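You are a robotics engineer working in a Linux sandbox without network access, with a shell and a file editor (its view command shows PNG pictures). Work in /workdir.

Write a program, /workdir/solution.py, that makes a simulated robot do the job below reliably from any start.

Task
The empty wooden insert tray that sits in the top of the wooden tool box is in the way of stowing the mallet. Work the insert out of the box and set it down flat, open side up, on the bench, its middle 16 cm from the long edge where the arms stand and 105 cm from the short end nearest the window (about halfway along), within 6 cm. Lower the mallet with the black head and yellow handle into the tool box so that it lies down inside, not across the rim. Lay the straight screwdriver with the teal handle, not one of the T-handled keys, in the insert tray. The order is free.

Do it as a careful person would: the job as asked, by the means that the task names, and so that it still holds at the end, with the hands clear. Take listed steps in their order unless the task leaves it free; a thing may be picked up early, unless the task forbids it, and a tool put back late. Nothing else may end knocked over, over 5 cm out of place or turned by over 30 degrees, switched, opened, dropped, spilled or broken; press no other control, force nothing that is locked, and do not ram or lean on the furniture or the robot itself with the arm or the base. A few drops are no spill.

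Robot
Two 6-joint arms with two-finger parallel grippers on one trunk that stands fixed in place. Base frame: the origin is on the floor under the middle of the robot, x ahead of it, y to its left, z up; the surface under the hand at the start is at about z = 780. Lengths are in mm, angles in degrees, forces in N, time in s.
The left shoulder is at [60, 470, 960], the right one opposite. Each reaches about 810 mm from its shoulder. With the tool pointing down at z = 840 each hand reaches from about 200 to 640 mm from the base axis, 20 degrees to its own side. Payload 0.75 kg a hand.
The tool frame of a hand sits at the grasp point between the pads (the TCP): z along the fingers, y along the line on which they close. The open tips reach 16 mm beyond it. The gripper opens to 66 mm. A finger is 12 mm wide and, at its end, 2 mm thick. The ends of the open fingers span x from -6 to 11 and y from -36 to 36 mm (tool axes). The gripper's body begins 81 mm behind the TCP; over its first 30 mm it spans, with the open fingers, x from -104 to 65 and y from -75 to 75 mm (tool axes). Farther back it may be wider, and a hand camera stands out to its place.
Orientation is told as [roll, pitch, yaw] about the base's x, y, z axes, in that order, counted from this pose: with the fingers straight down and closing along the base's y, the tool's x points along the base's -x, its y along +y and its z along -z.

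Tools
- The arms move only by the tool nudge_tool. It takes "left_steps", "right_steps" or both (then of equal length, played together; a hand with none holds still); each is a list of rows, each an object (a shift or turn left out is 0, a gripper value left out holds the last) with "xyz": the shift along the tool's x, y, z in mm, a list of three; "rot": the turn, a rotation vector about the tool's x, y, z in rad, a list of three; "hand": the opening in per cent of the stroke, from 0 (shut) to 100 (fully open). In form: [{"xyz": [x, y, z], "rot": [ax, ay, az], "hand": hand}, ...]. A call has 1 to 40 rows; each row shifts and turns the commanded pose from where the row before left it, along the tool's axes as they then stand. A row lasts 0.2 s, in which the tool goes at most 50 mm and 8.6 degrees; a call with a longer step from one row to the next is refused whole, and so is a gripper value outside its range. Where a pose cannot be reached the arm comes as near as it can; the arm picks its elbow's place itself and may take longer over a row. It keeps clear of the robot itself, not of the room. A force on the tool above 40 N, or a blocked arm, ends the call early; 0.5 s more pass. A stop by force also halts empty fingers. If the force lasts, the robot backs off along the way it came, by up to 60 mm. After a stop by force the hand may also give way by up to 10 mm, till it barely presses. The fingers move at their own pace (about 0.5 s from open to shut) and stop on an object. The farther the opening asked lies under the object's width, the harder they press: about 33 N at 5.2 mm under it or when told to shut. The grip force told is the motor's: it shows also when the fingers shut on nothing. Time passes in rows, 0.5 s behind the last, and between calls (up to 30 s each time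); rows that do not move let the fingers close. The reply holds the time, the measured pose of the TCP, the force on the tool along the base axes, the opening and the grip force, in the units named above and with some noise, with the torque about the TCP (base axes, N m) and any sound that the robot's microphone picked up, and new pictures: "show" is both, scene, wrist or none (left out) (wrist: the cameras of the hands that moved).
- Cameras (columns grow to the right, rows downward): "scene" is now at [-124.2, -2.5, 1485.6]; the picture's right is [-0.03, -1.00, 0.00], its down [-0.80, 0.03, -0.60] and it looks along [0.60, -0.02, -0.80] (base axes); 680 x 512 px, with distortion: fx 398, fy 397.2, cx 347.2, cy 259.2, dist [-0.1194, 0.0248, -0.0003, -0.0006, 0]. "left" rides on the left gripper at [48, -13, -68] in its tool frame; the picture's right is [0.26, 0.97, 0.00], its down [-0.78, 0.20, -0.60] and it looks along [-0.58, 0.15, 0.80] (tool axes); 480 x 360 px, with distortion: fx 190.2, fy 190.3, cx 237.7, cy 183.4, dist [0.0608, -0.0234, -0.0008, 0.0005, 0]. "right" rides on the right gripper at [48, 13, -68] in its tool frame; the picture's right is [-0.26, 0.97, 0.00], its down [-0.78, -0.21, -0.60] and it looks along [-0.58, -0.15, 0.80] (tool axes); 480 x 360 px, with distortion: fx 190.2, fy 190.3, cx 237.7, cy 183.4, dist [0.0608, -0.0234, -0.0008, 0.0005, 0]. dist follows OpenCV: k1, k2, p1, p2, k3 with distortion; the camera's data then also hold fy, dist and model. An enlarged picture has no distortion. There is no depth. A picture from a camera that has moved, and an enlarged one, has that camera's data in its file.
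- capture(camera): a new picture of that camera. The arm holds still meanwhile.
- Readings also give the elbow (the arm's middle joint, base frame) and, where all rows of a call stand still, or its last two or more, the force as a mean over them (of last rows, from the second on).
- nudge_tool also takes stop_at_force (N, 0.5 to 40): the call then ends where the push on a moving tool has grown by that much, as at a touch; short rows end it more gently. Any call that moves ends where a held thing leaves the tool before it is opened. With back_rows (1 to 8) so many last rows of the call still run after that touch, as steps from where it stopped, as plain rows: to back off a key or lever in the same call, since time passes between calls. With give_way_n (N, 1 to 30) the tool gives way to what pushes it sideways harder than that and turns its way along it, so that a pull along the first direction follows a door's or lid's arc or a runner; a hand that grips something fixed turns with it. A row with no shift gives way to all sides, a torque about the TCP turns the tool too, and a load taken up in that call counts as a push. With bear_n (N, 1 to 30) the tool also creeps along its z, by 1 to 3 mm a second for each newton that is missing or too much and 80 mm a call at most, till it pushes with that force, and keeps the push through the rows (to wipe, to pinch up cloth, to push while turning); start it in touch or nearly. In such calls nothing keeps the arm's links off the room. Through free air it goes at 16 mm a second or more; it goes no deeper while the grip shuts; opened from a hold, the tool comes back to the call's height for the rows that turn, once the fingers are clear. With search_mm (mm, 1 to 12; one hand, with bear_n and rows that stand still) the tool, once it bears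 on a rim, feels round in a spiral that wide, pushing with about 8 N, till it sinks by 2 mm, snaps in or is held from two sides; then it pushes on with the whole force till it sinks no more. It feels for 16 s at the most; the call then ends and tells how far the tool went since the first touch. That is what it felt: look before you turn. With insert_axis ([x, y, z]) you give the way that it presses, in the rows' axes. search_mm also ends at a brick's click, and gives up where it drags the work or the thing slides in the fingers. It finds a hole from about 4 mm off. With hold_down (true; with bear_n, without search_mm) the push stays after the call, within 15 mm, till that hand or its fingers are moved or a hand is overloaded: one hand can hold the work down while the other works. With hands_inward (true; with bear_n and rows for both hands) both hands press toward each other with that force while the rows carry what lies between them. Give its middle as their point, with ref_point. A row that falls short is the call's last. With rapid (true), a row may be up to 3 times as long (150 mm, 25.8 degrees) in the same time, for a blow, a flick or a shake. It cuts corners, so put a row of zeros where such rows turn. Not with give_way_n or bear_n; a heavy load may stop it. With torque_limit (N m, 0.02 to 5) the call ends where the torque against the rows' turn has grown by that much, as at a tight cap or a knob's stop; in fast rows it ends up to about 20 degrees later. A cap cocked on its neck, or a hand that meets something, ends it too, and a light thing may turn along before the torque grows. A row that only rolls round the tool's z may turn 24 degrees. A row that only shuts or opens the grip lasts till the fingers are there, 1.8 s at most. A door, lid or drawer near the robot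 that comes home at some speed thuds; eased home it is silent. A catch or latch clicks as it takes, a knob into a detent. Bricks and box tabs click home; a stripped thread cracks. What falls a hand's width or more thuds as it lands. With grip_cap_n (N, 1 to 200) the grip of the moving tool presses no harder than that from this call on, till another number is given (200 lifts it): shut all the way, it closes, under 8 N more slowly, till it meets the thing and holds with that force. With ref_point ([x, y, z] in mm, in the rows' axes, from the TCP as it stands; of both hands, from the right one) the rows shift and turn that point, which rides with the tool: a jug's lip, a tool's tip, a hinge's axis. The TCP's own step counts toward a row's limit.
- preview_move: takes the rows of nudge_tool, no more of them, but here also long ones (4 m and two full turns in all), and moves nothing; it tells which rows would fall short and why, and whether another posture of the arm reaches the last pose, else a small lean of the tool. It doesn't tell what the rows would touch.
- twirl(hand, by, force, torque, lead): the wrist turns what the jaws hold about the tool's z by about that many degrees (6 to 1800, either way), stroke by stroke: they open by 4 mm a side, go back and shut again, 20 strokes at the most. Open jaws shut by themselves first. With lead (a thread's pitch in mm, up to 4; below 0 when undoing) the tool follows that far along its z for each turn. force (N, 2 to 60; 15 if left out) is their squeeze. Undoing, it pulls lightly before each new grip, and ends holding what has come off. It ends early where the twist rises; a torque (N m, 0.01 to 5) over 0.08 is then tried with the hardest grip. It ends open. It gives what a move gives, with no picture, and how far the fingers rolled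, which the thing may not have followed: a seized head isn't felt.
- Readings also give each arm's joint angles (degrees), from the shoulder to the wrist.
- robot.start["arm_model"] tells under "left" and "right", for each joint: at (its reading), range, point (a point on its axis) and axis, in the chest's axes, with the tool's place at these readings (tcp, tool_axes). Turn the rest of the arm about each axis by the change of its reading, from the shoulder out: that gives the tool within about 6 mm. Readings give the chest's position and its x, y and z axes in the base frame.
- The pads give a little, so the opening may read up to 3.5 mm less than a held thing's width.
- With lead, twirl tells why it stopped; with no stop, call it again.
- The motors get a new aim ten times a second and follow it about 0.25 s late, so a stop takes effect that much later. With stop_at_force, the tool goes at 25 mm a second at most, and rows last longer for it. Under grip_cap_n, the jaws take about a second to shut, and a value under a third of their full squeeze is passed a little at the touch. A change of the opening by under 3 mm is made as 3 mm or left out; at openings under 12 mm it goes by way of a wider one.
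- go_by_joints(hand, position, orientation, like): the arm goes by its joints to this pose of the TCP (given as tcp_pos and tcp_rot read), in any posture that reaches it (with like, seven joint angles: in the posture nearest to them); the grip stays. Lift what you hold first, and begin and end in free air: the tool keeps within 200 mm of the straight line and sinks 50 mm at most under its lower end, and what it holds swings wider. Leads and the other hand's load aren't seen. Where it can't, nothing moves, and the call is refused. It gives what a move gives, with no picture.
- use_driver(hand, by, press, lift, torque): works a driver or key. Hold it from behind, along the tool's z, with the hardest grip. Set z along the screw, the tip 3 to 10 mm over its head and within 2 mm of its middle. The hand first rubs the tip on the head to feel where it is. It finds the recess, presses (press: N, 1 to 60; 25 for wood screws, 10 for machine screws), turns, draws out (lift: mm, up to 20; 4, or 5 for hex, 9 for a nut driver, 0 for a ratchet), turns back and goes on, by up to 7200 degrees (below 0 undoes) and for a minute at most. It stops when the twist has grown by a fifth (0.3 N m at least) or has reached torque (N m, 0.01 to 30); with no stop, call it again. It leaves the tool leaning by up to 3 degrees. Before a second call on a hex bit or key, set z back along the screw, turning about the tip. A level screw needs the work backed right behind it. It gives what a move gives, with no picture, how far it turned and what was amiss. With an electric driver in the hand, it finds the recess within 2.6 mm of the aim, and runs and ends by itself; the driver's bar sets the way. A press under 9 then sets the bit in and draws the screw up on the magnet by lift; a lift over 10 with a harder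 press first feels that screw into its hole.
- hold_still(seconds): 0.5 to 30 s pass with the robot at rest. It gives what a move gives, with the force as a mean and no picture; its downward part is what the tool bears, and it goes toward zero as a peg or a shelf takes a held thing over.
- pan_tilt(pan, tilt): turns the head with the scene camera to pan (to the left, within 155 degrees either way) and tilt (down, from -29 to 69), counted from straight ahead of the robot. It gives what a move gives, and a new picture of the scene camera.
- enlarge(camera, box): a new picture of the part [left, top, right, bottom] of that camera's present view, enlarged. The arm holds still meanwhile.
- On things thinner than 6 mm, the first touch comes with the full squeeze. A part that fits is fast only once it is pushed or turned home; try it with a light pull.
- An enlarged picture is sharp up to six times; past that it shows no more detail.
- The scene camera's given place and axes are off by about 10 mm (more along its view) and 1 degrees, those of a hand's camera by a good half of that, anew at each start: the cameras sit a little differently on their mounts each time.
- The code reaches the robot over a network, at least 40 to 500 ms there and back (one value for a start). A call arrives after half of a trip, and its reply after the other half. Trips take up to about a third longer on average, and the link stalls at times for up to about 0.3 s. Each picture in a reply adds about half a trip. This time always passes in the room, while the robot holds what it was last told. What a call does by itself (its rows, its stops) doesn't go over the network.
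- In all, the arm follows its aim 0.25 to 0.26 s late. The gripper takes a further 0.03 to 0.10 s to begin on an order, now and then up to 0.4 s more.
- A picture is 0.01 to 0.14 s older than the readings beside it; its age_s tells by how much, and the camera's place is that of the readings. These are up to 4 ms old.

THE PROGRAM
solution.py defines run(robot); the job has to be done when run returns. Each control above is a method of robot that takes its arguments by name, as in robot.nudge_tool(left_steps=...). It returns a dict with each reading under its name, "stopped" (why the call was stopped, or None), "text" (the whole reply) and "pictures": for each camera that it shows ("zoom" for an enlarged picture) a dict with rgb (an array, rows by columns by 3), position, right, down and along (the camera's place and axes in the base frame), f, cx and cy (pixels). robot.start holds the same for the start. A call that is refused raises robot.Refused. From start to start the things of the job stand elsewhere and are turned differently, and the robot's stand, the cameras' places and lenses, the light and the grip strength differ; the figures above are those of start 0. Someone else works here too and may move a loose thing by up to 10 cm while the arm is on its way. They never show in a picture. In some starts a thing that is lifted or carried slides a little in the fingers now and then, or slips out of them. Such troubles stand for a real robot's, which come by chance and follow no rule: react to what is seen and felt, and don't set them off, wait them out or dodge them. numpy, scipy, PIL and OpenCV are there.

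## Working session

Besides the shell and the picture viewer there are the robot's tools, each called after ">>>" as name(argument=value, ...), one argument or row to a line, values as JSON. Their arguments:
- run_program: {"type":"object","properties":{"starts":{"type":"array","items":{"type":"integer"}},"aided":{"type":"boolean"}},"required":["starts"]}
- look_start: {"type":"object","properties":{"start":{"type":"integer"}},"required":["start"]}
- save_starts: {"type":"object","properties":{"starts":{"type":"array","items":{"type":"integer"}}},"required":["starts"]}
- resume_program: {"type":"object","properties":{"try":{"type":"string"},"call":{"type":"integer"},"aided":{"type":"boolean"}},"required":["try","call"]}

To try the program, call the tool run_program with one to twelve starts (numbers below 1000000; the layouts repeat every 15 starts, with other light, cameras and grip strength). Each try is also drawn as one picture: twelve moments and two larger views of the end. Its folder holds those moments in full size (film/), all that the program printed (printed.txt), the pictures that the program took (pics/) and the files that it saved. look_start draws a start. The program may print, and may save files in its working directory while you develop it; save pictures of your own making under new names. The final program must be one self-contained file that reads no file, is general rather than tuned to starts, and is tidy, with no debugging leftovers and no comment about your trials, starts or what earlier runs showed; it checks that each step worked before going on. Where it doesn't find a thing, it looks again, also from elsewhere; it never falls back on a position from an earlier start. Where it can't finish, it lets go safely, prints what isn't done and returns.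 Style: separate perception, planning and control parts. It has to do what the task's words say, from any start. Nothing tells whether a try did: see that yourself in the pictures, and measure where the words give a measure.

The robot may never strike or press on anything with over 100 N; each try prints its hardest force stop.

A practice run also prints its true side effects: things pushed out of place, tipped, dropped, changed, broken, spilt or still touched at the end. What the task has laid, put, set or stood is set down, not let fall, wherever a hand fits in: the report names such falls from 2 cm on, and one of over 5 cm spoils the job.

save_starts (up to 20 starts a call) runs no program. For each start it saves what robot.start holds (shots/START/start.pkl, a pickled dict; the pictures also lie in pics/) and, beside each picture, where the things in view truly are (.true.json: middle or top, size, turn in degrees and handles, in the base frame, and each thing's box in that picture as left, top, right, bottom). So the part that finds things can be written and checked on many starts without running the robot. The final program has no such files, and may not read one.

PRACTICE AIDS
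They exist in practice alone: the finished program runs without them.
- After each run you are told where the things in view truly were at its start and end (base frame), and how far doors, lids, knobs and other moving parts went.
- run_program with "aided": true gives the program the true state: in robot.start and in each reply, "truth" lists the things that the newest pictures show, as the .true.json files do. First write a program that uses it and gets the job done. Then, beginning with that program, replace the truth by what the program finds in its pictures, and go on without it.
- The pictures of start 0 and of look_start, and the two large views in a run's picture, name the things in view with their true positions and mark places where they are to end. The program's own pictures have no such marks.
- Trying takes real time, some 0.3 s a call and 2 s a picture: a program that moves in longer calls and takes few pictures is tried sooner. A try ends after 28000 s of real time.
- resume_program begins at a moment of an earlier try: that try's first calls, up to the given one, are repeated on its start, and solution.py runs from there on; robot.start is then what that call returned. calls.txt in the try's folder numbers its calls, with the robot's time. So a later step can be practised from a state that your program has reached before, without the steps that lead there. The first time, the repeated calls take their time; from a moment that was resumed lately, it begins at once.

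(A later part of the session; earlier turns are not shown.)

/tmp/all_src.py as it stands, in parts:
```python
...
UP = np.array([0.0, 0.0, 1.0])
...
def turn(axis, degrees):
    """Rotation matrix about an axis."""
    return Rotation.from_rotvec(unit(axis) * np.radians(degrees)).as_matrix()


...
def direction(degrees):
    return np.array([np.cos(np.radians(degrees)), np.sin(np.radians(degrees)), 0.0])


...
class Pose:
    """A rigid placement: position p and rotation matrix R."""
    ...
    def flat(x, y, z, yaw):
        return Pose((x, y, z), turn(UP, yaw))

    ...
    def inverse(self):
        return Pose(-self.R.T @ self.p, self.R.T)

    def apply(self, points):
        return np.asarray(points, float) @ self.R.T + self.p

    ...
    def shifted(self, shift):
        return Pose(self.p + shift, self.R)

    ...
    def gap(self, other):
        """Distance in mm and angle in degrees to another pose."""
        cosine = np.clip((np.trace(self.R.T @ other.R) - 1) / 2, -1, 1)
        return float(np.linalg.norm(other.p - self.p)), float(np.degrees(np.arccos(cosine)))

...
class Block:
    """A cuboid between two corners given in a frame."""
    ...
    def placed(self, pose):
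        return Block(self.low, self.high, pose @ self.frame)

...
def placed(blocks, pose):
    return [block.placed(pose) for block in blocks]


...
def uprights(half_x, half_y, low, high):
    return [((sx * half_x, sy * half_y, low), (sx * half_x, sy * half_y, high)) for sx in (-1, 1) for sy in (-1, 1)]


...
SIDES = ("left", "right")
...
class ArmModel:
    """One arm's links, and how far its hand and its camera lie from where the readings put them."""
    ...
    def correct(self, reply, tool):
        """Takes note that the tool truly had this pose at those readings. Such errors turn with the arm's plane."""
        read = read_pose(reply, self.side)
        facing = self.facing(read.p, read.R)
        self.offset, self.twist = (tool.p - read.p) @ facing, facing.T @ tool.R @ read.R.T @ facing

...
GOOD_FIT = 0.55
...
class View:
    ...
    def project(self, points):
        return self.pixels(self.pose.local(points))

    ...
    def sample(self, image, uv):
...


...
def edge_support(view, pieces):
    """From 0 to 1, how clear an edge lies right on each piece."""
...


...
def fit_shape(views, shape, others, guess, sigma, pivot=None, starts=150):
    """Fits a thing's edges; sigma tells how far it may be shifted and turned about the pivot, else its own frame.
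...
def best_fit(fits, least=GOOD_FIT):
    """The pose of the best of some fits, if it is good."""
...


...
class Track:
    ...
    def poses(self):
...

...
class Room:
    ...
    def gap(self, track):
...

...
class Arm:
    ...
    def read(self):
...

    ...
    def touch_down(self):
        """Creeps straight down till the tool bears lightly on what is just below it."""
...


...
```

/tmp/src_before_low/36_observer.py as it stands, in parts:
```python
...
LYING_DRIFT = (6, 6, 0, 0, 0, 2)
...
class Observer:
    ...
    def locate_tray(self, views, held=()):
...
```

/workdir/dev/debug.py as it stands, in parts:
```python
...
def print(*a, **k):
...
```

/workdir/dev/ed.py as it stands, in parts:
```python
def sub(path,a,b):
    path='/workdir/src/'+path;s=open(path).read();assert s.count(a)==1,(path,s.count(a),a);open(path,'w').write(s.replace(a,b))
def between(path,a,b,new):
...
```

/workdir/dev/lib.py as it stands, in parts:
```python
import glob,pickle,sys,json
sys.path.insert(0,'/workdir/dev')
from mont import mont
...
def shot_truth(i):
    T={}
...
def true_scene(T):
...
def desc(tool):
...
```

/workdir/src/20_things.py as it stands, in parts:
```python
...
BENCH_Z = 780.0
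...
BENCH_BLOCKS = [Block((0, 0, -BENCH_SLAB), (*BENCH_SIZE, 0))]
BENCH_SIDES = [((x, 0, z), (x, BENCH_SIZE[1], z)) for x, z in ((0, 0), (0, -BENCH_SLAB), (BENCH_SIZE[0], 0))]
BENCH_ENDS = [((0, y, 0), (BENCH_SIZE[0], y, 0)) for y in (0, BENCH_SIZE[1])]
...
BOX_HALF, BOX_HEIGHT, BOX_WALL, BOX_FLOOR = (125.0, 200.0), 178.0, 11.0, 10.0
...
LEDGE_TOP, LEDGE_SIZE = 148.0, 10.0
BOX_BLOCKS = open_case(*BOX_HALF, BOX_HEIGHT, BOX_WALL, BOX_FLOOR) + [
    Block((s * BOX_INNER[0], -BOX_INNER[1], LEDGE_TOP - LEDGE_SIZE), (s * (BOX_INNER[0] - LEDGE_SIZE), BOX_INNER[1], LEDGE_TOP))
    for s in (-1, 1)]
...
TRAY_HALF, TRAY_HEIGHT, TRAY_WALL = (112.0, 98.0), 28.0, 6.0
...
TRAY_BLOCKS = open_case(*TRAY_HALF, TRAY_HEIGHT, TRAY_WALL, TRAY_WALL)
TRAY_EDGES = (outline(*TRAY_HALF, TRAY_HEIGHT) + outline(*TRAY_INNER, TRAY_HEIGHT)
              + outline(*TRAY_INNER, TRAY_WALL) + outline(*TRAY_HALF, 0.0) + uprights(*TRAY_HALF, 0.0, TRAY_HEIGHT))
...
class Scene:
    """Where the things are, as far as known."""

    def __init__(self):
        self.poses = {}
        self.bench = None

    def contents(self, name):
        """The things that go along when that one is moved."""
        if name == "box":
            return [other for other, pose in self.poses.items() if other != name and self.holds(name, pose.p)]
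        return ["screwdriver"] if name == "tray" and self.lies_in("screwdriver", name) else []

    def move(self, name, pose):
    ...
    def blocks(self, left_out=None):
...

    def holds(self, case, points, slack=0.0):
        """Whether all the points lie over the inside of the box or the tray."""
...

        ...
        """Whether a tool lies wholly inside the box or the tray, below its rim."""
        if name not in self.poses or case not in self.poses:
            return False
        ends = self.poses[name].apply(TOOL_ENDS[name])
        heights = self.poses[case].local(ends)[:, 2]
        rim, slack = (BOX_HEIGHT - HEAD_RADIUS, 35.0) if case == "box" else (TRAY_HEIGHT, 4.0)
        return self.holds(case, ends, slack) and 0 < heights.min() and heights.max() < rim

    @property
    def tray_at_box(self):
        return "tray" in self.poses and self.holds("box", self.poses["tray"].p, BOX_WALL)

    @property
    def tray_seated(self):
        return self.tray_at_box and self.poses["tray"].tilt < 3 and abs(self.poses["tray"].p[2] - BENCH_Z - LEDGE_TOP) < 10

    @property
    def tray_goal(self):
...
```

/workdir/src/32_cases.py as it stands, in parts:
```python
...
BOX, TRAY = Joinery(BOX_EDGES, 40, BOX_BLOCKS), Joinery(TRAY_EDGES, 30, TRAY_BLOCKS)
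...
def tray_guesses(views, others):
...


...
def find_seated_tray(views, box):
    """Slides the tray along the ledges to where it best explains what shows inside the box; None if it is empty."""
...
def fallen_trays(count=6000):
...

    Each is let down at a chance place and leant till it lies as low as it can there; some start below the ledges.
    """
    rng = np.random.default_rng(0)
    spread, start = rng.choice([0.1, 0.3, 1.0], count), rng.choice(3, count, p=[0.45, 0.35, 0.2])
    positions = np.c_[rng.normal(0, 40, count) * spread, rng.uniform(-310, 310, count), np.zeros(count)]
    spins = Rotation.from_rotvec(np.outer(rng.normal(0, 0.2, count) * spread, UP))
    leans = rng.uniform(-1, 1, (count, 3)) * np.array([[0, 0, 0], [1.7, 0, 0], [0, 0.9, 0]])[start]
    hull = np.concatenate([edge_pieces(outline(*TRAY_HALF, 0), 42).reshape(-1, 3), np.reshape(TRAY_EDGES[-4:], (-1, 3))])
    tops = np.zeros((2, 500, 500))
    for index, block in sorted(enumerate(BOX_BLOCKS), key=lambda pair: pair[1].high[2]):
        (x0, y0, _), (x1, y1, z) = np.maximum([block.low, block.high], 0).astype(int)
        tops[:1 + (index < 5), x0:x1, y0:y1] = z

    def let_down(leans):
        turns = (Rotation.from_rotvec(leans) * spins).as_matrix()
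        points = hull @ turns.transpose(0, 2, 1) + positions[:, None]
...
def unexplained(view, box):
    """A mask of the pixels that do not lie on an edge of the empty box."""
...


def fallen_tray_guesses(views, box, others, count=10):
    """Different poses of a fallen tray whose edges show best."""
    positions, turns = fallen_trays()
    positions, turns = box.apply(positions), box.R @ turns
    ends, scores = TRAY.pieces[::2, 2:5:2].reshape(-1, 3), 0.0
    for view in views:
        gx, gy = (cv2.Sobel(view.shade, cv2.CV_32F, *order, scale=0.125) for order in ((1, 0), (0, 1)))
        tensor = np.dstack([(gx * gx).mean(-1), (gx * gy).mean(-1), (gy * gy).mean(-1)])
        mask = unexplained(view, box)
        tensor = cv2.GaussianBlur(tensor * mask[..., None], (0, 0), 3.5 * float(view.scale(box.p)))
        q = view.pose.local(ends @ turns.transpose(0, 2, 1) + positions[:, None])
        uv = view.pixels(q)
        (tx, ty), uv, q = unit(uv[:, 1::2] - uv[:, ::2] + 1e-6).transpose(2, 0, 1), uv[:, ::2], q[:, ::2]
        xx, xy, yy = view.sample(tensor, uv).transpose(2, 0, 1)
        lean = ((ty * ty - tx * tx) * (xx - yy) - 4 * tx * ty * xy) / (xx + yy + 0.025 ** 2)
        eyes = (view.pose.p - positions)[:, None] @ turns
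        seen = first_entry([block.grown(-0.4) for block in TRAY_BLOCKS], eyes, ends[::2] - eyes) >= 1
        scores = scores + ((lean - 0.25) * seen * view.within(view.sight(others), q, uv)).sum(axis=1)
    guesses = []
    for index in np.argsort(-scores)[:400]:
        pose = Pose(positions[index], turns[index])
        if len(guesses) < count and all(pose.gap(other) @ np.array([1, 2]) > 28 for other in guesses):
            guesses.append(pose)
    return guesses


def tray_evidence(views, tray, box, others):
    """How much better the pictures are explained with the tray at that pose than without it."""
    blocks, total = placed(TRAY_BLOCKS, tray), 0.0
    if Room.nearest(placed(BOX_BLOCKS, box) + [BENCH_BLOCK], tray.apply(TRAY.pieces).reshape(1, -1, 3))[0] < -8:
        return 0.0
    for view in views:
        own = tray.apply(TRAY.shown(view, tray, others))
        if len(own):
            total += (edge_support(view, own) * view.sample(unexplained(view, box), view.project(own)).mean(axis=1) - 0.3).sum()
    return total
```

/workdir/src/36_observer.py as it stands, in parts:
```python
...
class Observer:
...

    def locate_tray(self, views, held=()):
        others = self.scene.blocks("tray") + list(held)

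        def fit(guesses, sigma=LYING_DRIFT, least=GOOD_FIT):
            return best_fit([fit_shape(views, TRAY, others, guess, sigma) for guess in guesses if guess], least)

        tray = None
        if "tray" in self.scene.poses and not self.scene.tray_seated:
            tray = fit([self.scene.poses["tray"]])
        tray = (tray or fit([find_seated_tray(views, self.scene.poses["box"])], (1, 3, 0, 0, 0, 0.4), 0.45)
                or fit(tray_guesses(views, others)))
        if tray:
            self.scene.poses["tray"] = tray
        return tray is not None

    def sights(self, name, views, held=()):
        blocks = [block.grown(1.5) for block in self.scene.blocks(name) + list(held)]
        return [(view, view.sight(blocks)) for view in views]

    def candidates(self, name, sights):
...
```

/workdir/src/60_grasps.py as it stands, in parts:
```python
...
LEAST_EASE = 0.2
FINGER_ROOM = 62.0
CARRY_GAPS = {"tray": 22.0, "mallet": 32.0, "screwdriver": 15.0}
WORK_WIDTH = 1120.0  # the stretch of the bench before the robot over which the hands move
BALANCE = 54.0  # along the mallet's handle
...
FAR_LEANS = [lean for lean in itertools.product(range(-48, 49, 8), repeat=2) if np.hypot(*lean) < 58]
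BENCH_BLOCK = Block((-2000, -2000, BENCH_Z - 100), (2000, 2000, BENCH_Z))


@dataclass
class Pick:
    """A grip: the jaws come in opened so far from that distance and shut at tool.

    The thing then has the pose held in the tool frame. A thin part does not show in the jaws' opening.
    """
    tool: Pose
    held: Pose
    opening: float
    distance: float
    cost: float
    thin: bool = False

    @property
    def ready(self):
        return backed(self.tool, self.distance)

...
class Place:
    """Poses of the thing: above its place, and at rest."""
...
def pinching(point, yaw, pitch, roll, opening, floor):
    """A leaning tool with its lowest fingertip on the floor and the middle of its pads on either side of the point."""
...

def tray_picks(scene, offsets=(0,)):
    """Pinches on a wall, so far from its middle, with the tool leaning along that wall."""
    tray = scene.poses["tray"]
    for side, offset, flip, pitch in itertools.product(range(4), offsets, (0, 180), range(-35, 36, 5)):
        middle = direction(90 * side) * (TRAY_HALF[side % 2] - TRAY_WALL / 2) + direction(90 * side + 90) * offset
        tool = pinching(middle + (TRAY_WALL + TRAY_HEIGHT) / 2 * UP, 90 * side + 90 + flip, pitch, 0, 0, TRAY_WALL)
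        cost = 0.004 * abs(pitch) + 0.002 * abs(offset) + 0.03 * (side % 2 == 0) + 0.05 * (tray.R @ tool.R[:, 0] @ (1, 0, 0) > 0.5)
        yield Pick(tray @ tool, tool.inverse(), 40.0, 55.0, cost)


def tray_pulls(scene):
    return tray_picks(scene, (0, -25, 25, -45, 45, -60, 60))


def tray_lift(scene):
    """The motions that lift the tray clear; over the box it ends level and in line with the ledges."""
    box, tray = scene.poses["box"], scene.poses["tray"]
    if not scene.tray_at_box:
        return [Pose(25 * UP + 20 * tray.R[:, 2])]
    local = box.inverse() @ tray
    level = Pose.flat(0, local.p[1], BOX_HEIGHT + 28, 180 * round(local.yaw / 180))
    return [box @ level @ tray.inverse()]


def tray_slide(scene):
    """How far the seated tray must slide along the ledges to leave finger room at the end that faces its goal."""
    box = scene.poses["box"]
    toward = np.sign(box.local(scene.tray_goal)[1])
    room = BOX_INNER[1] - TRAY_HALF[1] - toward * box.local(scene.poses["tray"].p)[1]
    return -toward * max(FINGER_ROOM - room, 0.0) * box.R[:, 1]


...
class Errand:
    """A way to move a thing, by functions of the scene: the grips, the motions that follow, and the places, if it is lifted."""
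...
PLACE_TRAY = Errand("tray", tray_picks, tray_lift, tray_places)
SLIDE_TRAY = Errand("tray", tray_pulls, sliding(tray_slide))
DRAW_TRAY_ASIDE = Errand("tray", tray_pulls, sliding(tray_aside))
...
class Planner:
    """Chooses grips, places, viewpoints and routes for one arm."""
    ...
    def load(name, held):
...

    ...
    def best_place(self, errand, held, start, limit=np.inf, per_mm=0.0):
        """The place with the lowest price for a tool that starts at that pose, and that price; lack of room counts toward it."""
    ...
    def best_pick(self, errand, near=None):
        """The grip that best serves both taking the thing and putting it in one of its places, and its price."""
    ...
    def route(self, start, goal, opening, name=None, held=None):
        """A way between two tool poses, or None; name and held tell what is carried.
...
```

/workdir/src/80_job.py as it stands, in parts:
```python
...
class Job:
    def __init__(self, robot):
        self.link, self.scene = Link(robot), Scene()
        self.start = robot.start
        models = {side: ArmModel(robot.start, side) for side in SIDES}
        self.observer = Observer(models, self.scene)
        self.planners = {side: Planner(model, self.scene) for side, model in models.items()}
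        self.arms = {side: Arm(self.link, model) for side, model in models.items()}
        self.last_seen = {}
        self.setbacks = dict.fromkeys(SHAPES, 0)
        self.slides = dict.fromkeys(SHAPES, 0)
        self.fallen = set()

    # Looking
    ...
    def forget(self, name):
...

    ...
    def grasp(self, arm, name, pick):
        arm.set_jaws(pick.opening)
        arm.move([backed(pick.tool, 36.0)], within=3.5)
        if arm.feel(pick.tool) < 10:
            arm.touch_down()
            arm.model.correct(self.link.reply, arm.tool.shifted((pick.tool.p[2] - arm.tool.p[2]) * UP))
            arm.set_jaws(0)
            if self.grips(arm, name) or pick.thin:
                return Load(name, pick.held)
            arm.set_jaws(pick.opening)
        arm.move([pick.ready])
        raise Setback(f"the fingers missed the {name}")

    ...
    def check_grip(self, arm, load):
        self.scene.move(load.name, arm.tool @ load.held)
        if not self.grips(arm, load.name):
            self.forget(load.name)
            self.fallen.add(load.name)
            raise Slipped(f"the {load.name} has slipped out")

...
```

```bash
cd /workdir/dev; cat > /tmp/e5.py <<'EOF'
import sys; sys.path.insert(0,'/workdir/dev')
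from ed import *
G='60_grasps.py'; J='80_job.py'; O='36_observer.py'; C='32_cases.py'
between(C,'def tray_evidence',None,'''def tray_evidence(views, tray, box, others):
    """How much speaks for the tray at a pose, by the edges that the box does not account for."""
    if min(block.distance(tray.apply(TRAY.pieces)).min() for block in placed(BOX_BLOCKS, box) + [BENCH_BLOCK]) < -4.5:
        return -np.inf
    shown = [(view, tray.apply(TRAY.shown(view, tray, others))) for view in views]
    return sum((edge_support(view, pieces) - GOOD_FIT) @ view.sample(unexplained(view, box), view.project(pieces)).mean(axis=1)
               for view, pieces in shown if len(pieces))


''')
sub(C,'def fallen_tray_guesses(views, box, others, count=10):','def fallen_tray_guesses(views, box, others, count=14):')
sub(G,'BENCH_BLOCK = Block((-2000, -2000, BENCH_Z - 100), (2000, 2000, BENCH_Z))\n','')
sub('20_things.py','BENCH_SIDES = ','BENCH_BLOCK = Block((-2000, -2000, BENCH_Z - 100), (2000, 2000, BENCH_Z))  # all of its level, in the base frame\nBENCH_SIDES = ')
sub('20_things.py','''    """Where the things are, as far as known."""

    def __init__(self):
        self.poses = {}
''','''    """Where the things are, as far as known, and which of them have left a hand without being set down in their place."""

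    def __init__(self):
        self.poses, self.fallen = {}, set()
''')
s=open('/workdir/src/'+J).read().replace('        self.fallen = set()\n','').replace('self.fallen','self.scene.fallen');open('/workdir/src/'+J,'w').write(s)
sub(J,'''        self.forget(load.name)
        rise =''','''        self.forget(load.name)
        self.scene.fallen.add(load.name)
        rise =''')
sub(J,'''            self.forget(load.name)
            self.scene.fallen.add(load.name)
            raise Slipped''','''            raise Slipped''')
between(O,'    def locate_tray','    def sights','''    def locate_tray(self, views, held=()):
        box, others = self.scene.poses["box"], self.scene.blocks("tray") + list(held)
        known = self.scene.poses.get("tray")

        def fit(guesses, sigma=LYING_DRIFT, least=GOOD_FIT):
            return best_fit([fit_shape(views, TRAY, others, guess, sigma) for guess in guesses if guess], least)

        def level_poses():
            yield fit([known]) if known and known.tilt < 0.5 and not self.scene.tray_at_box else None
            yield fit([find_seated_tray(views, box)], (1, 3, 0, 0, 0, 0.4), 0.45)
            yield fit([guess for guess in tray_guesses(views, others) if not self.scene.holds("box", guess.p, 90)])

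        tray = None if "tray" in self.scene.fallen else next(filter(None, level_poses()), None)
        tray = tray or find_fallen_tray(views, box, others, list(filter(None, level_poses())), known)
        if tray:
            self.scene.poses["tray"] = tray
        return tray is not None

''')
open('/workdir/src/'+C,'a').write('''def find_fallen_tray(views, box, others, level_poses, known):
    """The best of some level poses and of all in which the tray may lie aslant, or None; known is its former pose, or None."""
    options = [(pose, tray_evidence(views, pose, box, others) + 3) for pose in level_poses]
    for guess in fallen_tray_guesses(views, box, others) + ([known] if known else []):
        pose, _ = fit_shape(views, TRAY, others, guess, (8, 6, 5, 3, 3, 2.5))
        options.append((pose, tray_evidence(views, pose, box, others) - 0.2 * sum(guess.gap(pose))))
    return best_fit(options, 4.0)


''')
between(G,'@dataclass\nclass Pick:','    @property\n    def ready','''@dataclass
class Pick:
    """A grip: the jaws come in opened so far from that distance and shut at tool.

    The thing then has the pose held in the tool frame. A thin part does not show in the jaws' opening,
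    and the fingertips may feel for the floor only where that is firm.
    """
    tool: Pose
    held: Pose
    opening: float
    distance: float
    cost: float
    thin: bool = False
    firm: bool = True

''')
between(G,'def tray_picks','def tray_pulls','''def tray_picks(scene, offsets=(0,)):
    """Pinches on a wall, so far from its middle, with the tool leaning along that wall."""
    tray = scene.poses["tray"]
    firm = scene.tray_seated or (tray.tilt < 3 and not scene.tray_at_box)
    floor, distance, most_lean = (TRAY_WALL, 55.0, 35) if firm else (TRAY_WALL + 2, 80.0, 50)
    for side, offset, flip, pitch in itertools.product(range(4), offsets, (0, 180), range(-most_lean, most_lean + 1, 5)):
        middle = direction(90 * side) * (TRAY_HALF[side % 2] - TRAY_WALL / 2) + direction(90 * side + 90) * offset
        tool = pinching(middle + (TRAY_WALL + TRAY_HEIGHT) / 2 * UP, 90 * side + 90 + flip, pitch, 0, 0, floor)
        cost = 0.004 * abs(pitch) + 0.002 * abs(offset) + 0.03 * (side % 2 == 0) + 0.05 * (tray.R @ tool.R[:, 0] @ (1, 0, 0) > 0.5)
        twist = abs(tray.R @ direction(90 * side + 90) @ UP)  # of the tray's weight across the narrow pads
        yield Pick(tray @ tool, tool.inverse(), 40.0, distance, cost + 0.6 * twist ** 2, firm=firm)


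''')
between(G,'def tray_lift','def tray_slide','''def tray_lift(scene):
    """The motions that lift the tray clear. Over the box it ends level and in line; from below the ledges it rises aslant."""
    box, tray = scene.poses["box"], scene.poses["tray"]
    if not scene.tray_at_box:
        return [Pose(25 * UP + 20 * tray.R[:, 2])]
    local = box.inverse() @ tray
    level = Pose.flat(0, local.p[1], BOX_HEIGHT + 28, 180 * round(local.yaw / 180))
    way = [level]
    if local.p[2] < LEDGE_TOP - LEDGE_SIZE:
        slant = turn([0, 1, 0], np.copysign(PASSING_SLANT, local.R[0, 2]))
        aslant = Pose((0, local.p[1], 0), slant @ level.R) @ Pose(-TRAY_HEIGHT / 2 * UP)
        low = aslant.apply(TRAY_CORNERS)[:, 2].min()
        way = [aslant.shifted((height - low) * UP) for height in (BOX_FLOOR + 25, BOX_HEIGHT - 15)] + [level.shifted(20 * UP)]
    return [box @ pose @ tray.inverse() for pose in way]


''')
sub(G,'FINGER_ROOM = 62.0\n','FINGER_ROOM = 62.0\nPASSING_SLANT = 44.0  # at which the tray fits between the ledges\n')
sub('20_things.py','TRAY_EDGES = ','TRAY_CORNERS = np.reshape(uprights(*TRAY_HALF, 0.0, TRAY_HEIGHT), (-1, 3))\nTRAY_EDGES = ')
sub(C,'np.reshape(TRAY_EDGES[-4:], (-1, 3))','TRAY_CORNERS')
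sub(J,'''            arm.touch_down()
            arm.model.correct(self.link.reply, arm.tool.shifted((pick.tool.p[2] - arm.tool.p[2]) * UP))
''','''            if pick.firm:
                arm.touch_down()
                arm.model.correct(self.link.reply, arm.tool.shifted((pick.tool.p[2] - arm.tool.p[2]) * UP))
''')
EOF
python /tmp/e5.py; cd ..; cat > dev/t62.py <<'EOF'
from viewlog import *
import time
start=pickle.load(open('shots/0/start.pkl','rb'))
def lean(y,tilt,ax=(1,0,0),x=0,z=None):
    R=turn(ax,tilt);c=np.array([x,y,z]);return Pose(c-R@(0,0,14),R)
C={'in+23 y67':lean(67,23,(0,1,0),-6,72),'in-23 y67':lean(67,-23,(0,1,0),6,72),'in+23 y30':lean(30,23,(0,1,0),-6,72),'in-23 y30':lean(30,-23,(0,1,0),6,72),'in+23 y88':lean(88,23,(0,1,0),-6,72),
 'perch105':lean(105,10,z=178),'perch156':lean(156,13,z=184),'lean72':lean(242,-72,z=97),'stand':lean(233,-90,z=98),'side':lean(50,8,(0,1,0),-5,177)}
for i in (0,1,2,7,4):
    s=true_scene(shot_truth(i));print(i,s.poses['box'].p)
    for k,p in C.items():
        s.poses['tray']=s.poses['box']@p;out=[]
        for side in SIDES:
            pl=Planner(ArmModel(start,side),s);t0=time.time();pick,price=pl.best_pick(PLACE_TRAY)
            if pick:
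                way=[m@pick.tool for m in tray_lift(s)];place,_=pl.best_place(PLACE_TRAY,pick.held,way[-1]);r=pl.route(way[-1],place.above@pick.held.inverse(),6,'tray',pick.held)
                out.append(f"{side[0]} {price:.2f} at {pick.held.inverse().p[:2].round()} {desc(pick.tool)[20:]} yaw {place.rest.yaw:.0f} route {r and len(r)} {time.time()-t0:.0f}s")
        print('  ',k,' | '.join(out))
EOF
python dev/t62.py
```

```text
0 [340. -20. 780.]
   in+23 y67 
   in-23 y67 
   in+23 y30 
   in-23 y30 
   in+23 y88 
   perch105 l 0.79 at [ 2. 95.] xyaw 179 tilt 11 to -117 yaw 0 route 9 0s
   perch156 l 0.23 at [ 3. 95.] xyaw 180 tilt 13 to -90 yaw 0 route 9 0s
   lean72 l 0.77 at [  3. -95.] xyaw 180 tilt 72 to 90 yaw 90 route 5 1s
   stand l 0.33 at [  3. -95.] w 180 tilt 90 to 90 yaw 90 route 5 1s
   side l 0.75 at [ 1. 95.] xyaw 180 tilt 2 to 180 yaw 0 route 9 0s
1 [390. -20. 780.]
   in+23 y67 
   in-23 y67 
   in+23 y30 
   in-23 y30 
   in+23 y88 
   perch105 l 0.61 at [ 0. 95.] xyaw 177 tilt 18 to -147 yaw 0 route 9 0s
   perch156 l 0.04 at [ 1. 95.] xyaw 178 tilt 16 to -128 yaw 0 route 9 0s
   lean72 l 0.57 at [109.  -3.] xyaw 90 tilt 72 to 90 yaw 0 route 5 1s
   stand l 0.10 at [  3. -95.] w 180 tilt 90 to 90 yaw -90 route 5 1s
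   side l 0.56 at [-109.    0.] xyaw 93 tilt 21 to 69 yaw 0 route 9 0s
2 [390.  30. 780.]
   in+23 y67 
   in-23 y67 
   in+23 y30 
   in-23 y30 
   in+23 y88 
   perch105 l 0.56 at [ 2. 95.] xyaw 179 tilt 11 to -117 yaw 0 route 9 0s
   perch156 l 0.00 at [ 3. 95.] xyaw 180 tilt 13 to -90 yaw 0 route 9 0s
   lean72 l 0.57 at [109.  -3.] xyaw 90 tilt 72 to 90 yaw 0 route 5 1s
   stand l 0.10 at [  3. -95.] w 180 tilt 90 to 90 yaw -90 route 5 1s
   side l 0.52 at [-109.   -1.] xyaw 91 tilt 13 to 52 yaw 0 route 9 0s
7 [440. -20. 780.]
   in+23 y67 
   in-23 y67 
   in+23 y30 
   in-23 y30 
   in+23 y88 
   perch105 l 0.74 at [-0. 95.] xyaw 176 tilt 22 to -154 yaw 90 route 9 0s
   perch156 l 0.11 at [ 0. 95.] xyaw 177 tilt 20 to -140 yaw 0 route 9 0s
   lean72 l 0.58 at [  3. -95.] xyaw 180 tilt 72 to 90 yaw -90 route 5 1s
   stand l 0.10 at [  3. -95.] w 180 tilt 90 to 90 yaw -90 route 5 1s
   side l 0.60 at [-109.    1.] xyaw 94 tilt 26 to 73 yaw 0 route 9 0s
4 [440.  30. 780.]
   in+23 y67 
   in-23 y67 
   in+23 y30 
   in-23 y30 
   in+23 y88 
   perch105 l 0.61 at [ 0. 95.] xyaw 177 tilt 18 to -147 yaw 0 route 9 0s
   perch156 l 0.04 at [ 1. 95.] xyaw 178 tilt 16 to -128 yaw 0 route 9 0s
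   lean72 l 0.57 at [109.  -3.] xyaw 90 tilt 72 to 90 yaw 0 route 5 1s
   stand l 0.10 at [  3. -95.] w 180 tilt 90 to 90 yaw -90 route 5 1s
   side l 0.54 at [-109.    5.] xyaw -88 tilt 17 to 63 yaw 0 route 9 0s
```

```bash
cd /workdir/dev; cat > /tmp/e6.py <<'EOF'
import sys; sys.path.insert(0,'/workdir/dev')
from ed import *
G='60_grasps.py'; J='80_job.py'; O='36_observer.py'; C='32_cases.py'
between(G,'def tray_lift','def tray_slide','''def tray_lift(scene):
    """The motion that lifts the tray clear; over the box it ends level and in line with the ledges."""
    box, tray = scene.poses["box"], scene.poses["tray"]
    if not scene.tray_at_box:
        return [Pose(25 * UP + 20 * tray.R[:, 2])]
    local = box.inverse() @ tray
    return [box @ Pose.flat(0, local.p[1], BOX_HEIGHT + 28, 180 * round(local.yaw / 180)) @ tray.inverse()]


def tray_hoist(scene):
    """The motions that bring the tray up from the box's floor: aslant between the ledges, and toward the roomier end."""
    box, tray = scene.poses["box"], scene.poses["tray"]
    local = box.inverse() @ tray
    level = Pose.flat(0, -np.copysign(70, local.p[1]), BOX_HEIGHT + 40, 180 * round(local.yaw / 180))
    aslant = Pose(R=turn([0, 1, 0], np.copysign(PASSING_SLANT, local.R[0, 2])) @ level.R) @ Pose(-TRAY_HEIGHT / 2 * UP)
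    aslant.p[2] -= aslant.apply(TRAY_CORNERS)[:, 2].min()
    way = [aslant.shifted((0, local.p[1], BOX_FLOOR + 25)), aslant.shifted((0, level.p[1], BOX_HEIGHT - 15)), level]
    return [box @ pose @ tray.inverse() for pose in way]


def rim_places(scene):
    """Askew across the box's rim, where the tray cannot fall in and either arm can take it."""
    for along, yaw, flip in itertools.product((0, 30, -30), (25, -25), (0, 180)):
        rest = scene.poses["box"] @ Pose.flat(0, along, BOX_HEIGHT, yaw + flip)
        yield Place(rest.shifted(35 * UP), rest, 0.001 * np.linalg.norm(rest.p - scene.tray_goal))


''')
sub(G,'SLIDE_TRAY = ','HOIST_TRAY = Errand("tray", tray_pulls, tray_hoist, rim_places)\nSLIDE_TRAY = ')
EOF
python /tmp/e6.py; cd ..; cat > dev/t63.py <<'EOF'
from viewlog import *
import time
start=pickle.load(open('shots/0/start.pkl','rb'))
def lean(y,tilt,ax=(1,0,0),x=0,z=None):
    R=turn(ax,tilt);c=np.array([x,y,z]);return Pose(c-R@(0,0,14),R)
C={'in+23 y67':lean(67,23,(0,1,0),-6,72),'in-23 y67':lean(67,-23,(0,1,0),6,72),'in+23 y30':lean(30,23,(0,1,0),-6,72),'in-23 y30':lean(30,-23,(0,1,0),6,72),'in+23 y88':lean(88,23,(0,1,0),-6,72),'in-3 y50':lean(50,-3,(0,1,0),0,42)}
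m=ArmModel(start,'left');print(m.upper+m.fore,m.hand)
for i in (0,1,2,7,4):
    s=true_scene(shot_truth(i));print(i,s.poses['box'].p)
    for k,p in C.items():
        s.poses['tray']=s.poses['box']@p;out=[]
        for side in SIDES:
            pl=Planner(ArmModel(start,side),s);t0=time.time()
            pick,price=pl.best_pick(replace(HOIST_TRAY,places=None,motions=lambda s:[Pose()]))
            if pick: out.append(f"{side[0]} grasp {price:.2f}")
            pick,price=pl.best_pick(HOIST_TRAY)
            if pick:
                way=[m@pick.tool for m in tray_hoist(s)];place,_=pl.best_place(HOIST_TRAY,pick.held,way[-1]);r=pl.route(way[-1],place.above@pick.held.inverse(),6,'tray',pick.held)
                out.append(f"{side[0]} {price:.2f} at {pick.held.inverse().p[:2].round()} {desc(pick.tool)[20:]} yaw {place.rest.yaw:.0f} route {r and len(r)} {time.time()-t0:.0f}s")
        print('  ',k,' | '.join(out))
EOF
python dev/t63.py
```

```text
605.8732140914276 199.71106629328284
0 [340. -20. 780.]
   in+23 y67 r grasp 0.24
   in-23 y67 l grasp 0.75 | r grasp 0.13
   in+23 y30 r grasp 0.24
   in-23 y30 r grasp 0.13
   in+23 y88 l grasp 0.89 | r grasp 0.37
   in-3 y50 l grasp 0.98 | r grasp 0.33
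1 [390. -20. 780.]
   in+23 y67 r grasp 0.46
   in-23 y67 l grasp 1.01 | r grasp 0.14
   in+23 y30 r grasp 0.24
   in-23 y30 r grasp 0.13
   in+23 y88 r grasp 0.64
   in-3 y50 r grasp 0.36
2 [390.  30. 780.]
   in+23 y67 l grasp 0.86 | r grasp 0.89
   in-23 y67 l grasp 0.43 | r grasp 0.48
   in+23 y30 r grasp 0.57
   in-23 y30 l grasp 0.86 | r grasp 0.16
   in+23 y88 l grasp 0.67 | r grasp 1.10
   in-3 y50 l grasp 0.76 | r grasp 0.50
7 [440. -20. 780.]
   in+23 y67 r grasp 0.75
   in-23 y67 r grasp 0.29
   in+23 y30 r grasp 0.45
   in-23 y30 r grasp 0.14
   in+23 y88 r grasp 0.92
   in-3 y50 r grasp 0.42
4 [440.  30. 780.]
   in+23 y67 
   in-23 y67 l grasp 0.78 | r grasp 0.83
   in+23 y30 r grasp 0.85
   in-23 y30 r grasp 0.43
   in+23 y88 l grasp 0.95
   in-3 y50 r grasp 0.78
```

```bash
cd /workdir && wc -l src/*.py && ls runs | tail -5 && cat dev/build.sh dev/build_drop.sh dev/drop.py
```

```text
    19 src/00_head.py
   188 src/10_geometry.py
   122 src/20_things.py
   118 src/25_robot_shape.py
   248 src/30_camera.py
   184 src/32_cases.py
   182 src/34_tools.py
   233 src/36_observer.py
   168 src/50_kinematics.py
   390 src/60_grasps.py
   145 src/70_control.py
   397 src/80_job.py
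  2394 total
024_start142
024_start143
024_start144
024_start145
024_start146
cd /workdir; if [ "$1" = final ]; then cat src/*.py > solution.py; else cat src/*.py dev/debug.py > solution.py; fi; python -c "import solution"
# usage: build_drop.sh name lo hi aside onlylook
cd /workdir; (cat src/*.py dev/debug.py; echo "DROP_NAME, DROP_RANGE, DROP_ASIDE, DROP_ONLY_LOOK = '$1', ($2, $3), $4, $5"; cat dev/drop.py) > solution.py; python -c "import solution"


# ---- development only: lets go of the load on purpose, to practise the recovery
import os
_rng = np.random.default_rng(int.from_bytes(os.urandom(4), 'little'))
_DROPPED = []
_travel = Job.travel
def _drop_travel(self, arm, goal, load=None, within=None):
    if not load or load.name != DROP_NAME or _DROPPED:
        return _travel(self, arm, goal, load, within)
    _DROPPED.append(1)
    route = self.planners[arm.side].route(arm.tool, goal, arm.opening, load.name, load.held)
    poses = Track(route, 5.0, 2.0).poses()
    share = _rng.uniform(*DROP_RANGE)
    aside = _rng.normal(0, DROP_ASIDE)
    poses = poses[1:max(2, int(share * len(poses)))]
    poses = [p.shifted((aside * (i + 1) / len(poses), 0, 0)) for i, p in enumerate(poses)]
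    arm.steer(poses[3::4] + poses[-1:], Arm.CAREFUL)
    print(f"DROP at share {share:.2f} aside {aside:.1f}: {self.scene.poses['box'].inverse() @ arm.tool @ load.held}")
    arm.set_jaws(arm.opening + 9)
    arm.move([arm.tool.shifted(25 * UP)])
    arm.set_jaws(0)
    self.check_grip(arm, load)
Job.travel = _drop_travel
class _Enough(Exception): pass
_stock = Job.take_stock
def _drop_stock(self, doubted=()):
    if _DROPPED and DROP_ONLY_LOOK:
        self.park()
        v = self.head_view(*HEAD_VIEWS[0]); self.observer.locate('tray', [v])
        for side, y, yaw in (('left', 150, 150), ('right', -100, -150)):
            arm = self.arms[side]; arm.set_jaws(STROKE)
            box = self.scene.poses['box']
            with contextlib.suppress(Setback):
                self.travel(arm, leaning_tool(box.apply((-40, y, 300)), yaw, 20))
                self.observer.locate('tray', self.glance(arm))
            self.park()
        raise _Enough()
    _stock(self, doubted)
    if _DROPPED and DROP_NAME not in self.undone(): raise _Enough()
Job.take_stock = _drop_stock
_work = Job.work
def _drop_work(self):
    _DROPPED.clear()
    try: return _work(self)
    except _Enough: return ['practice ended early']
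Job.work = _drop_work
```

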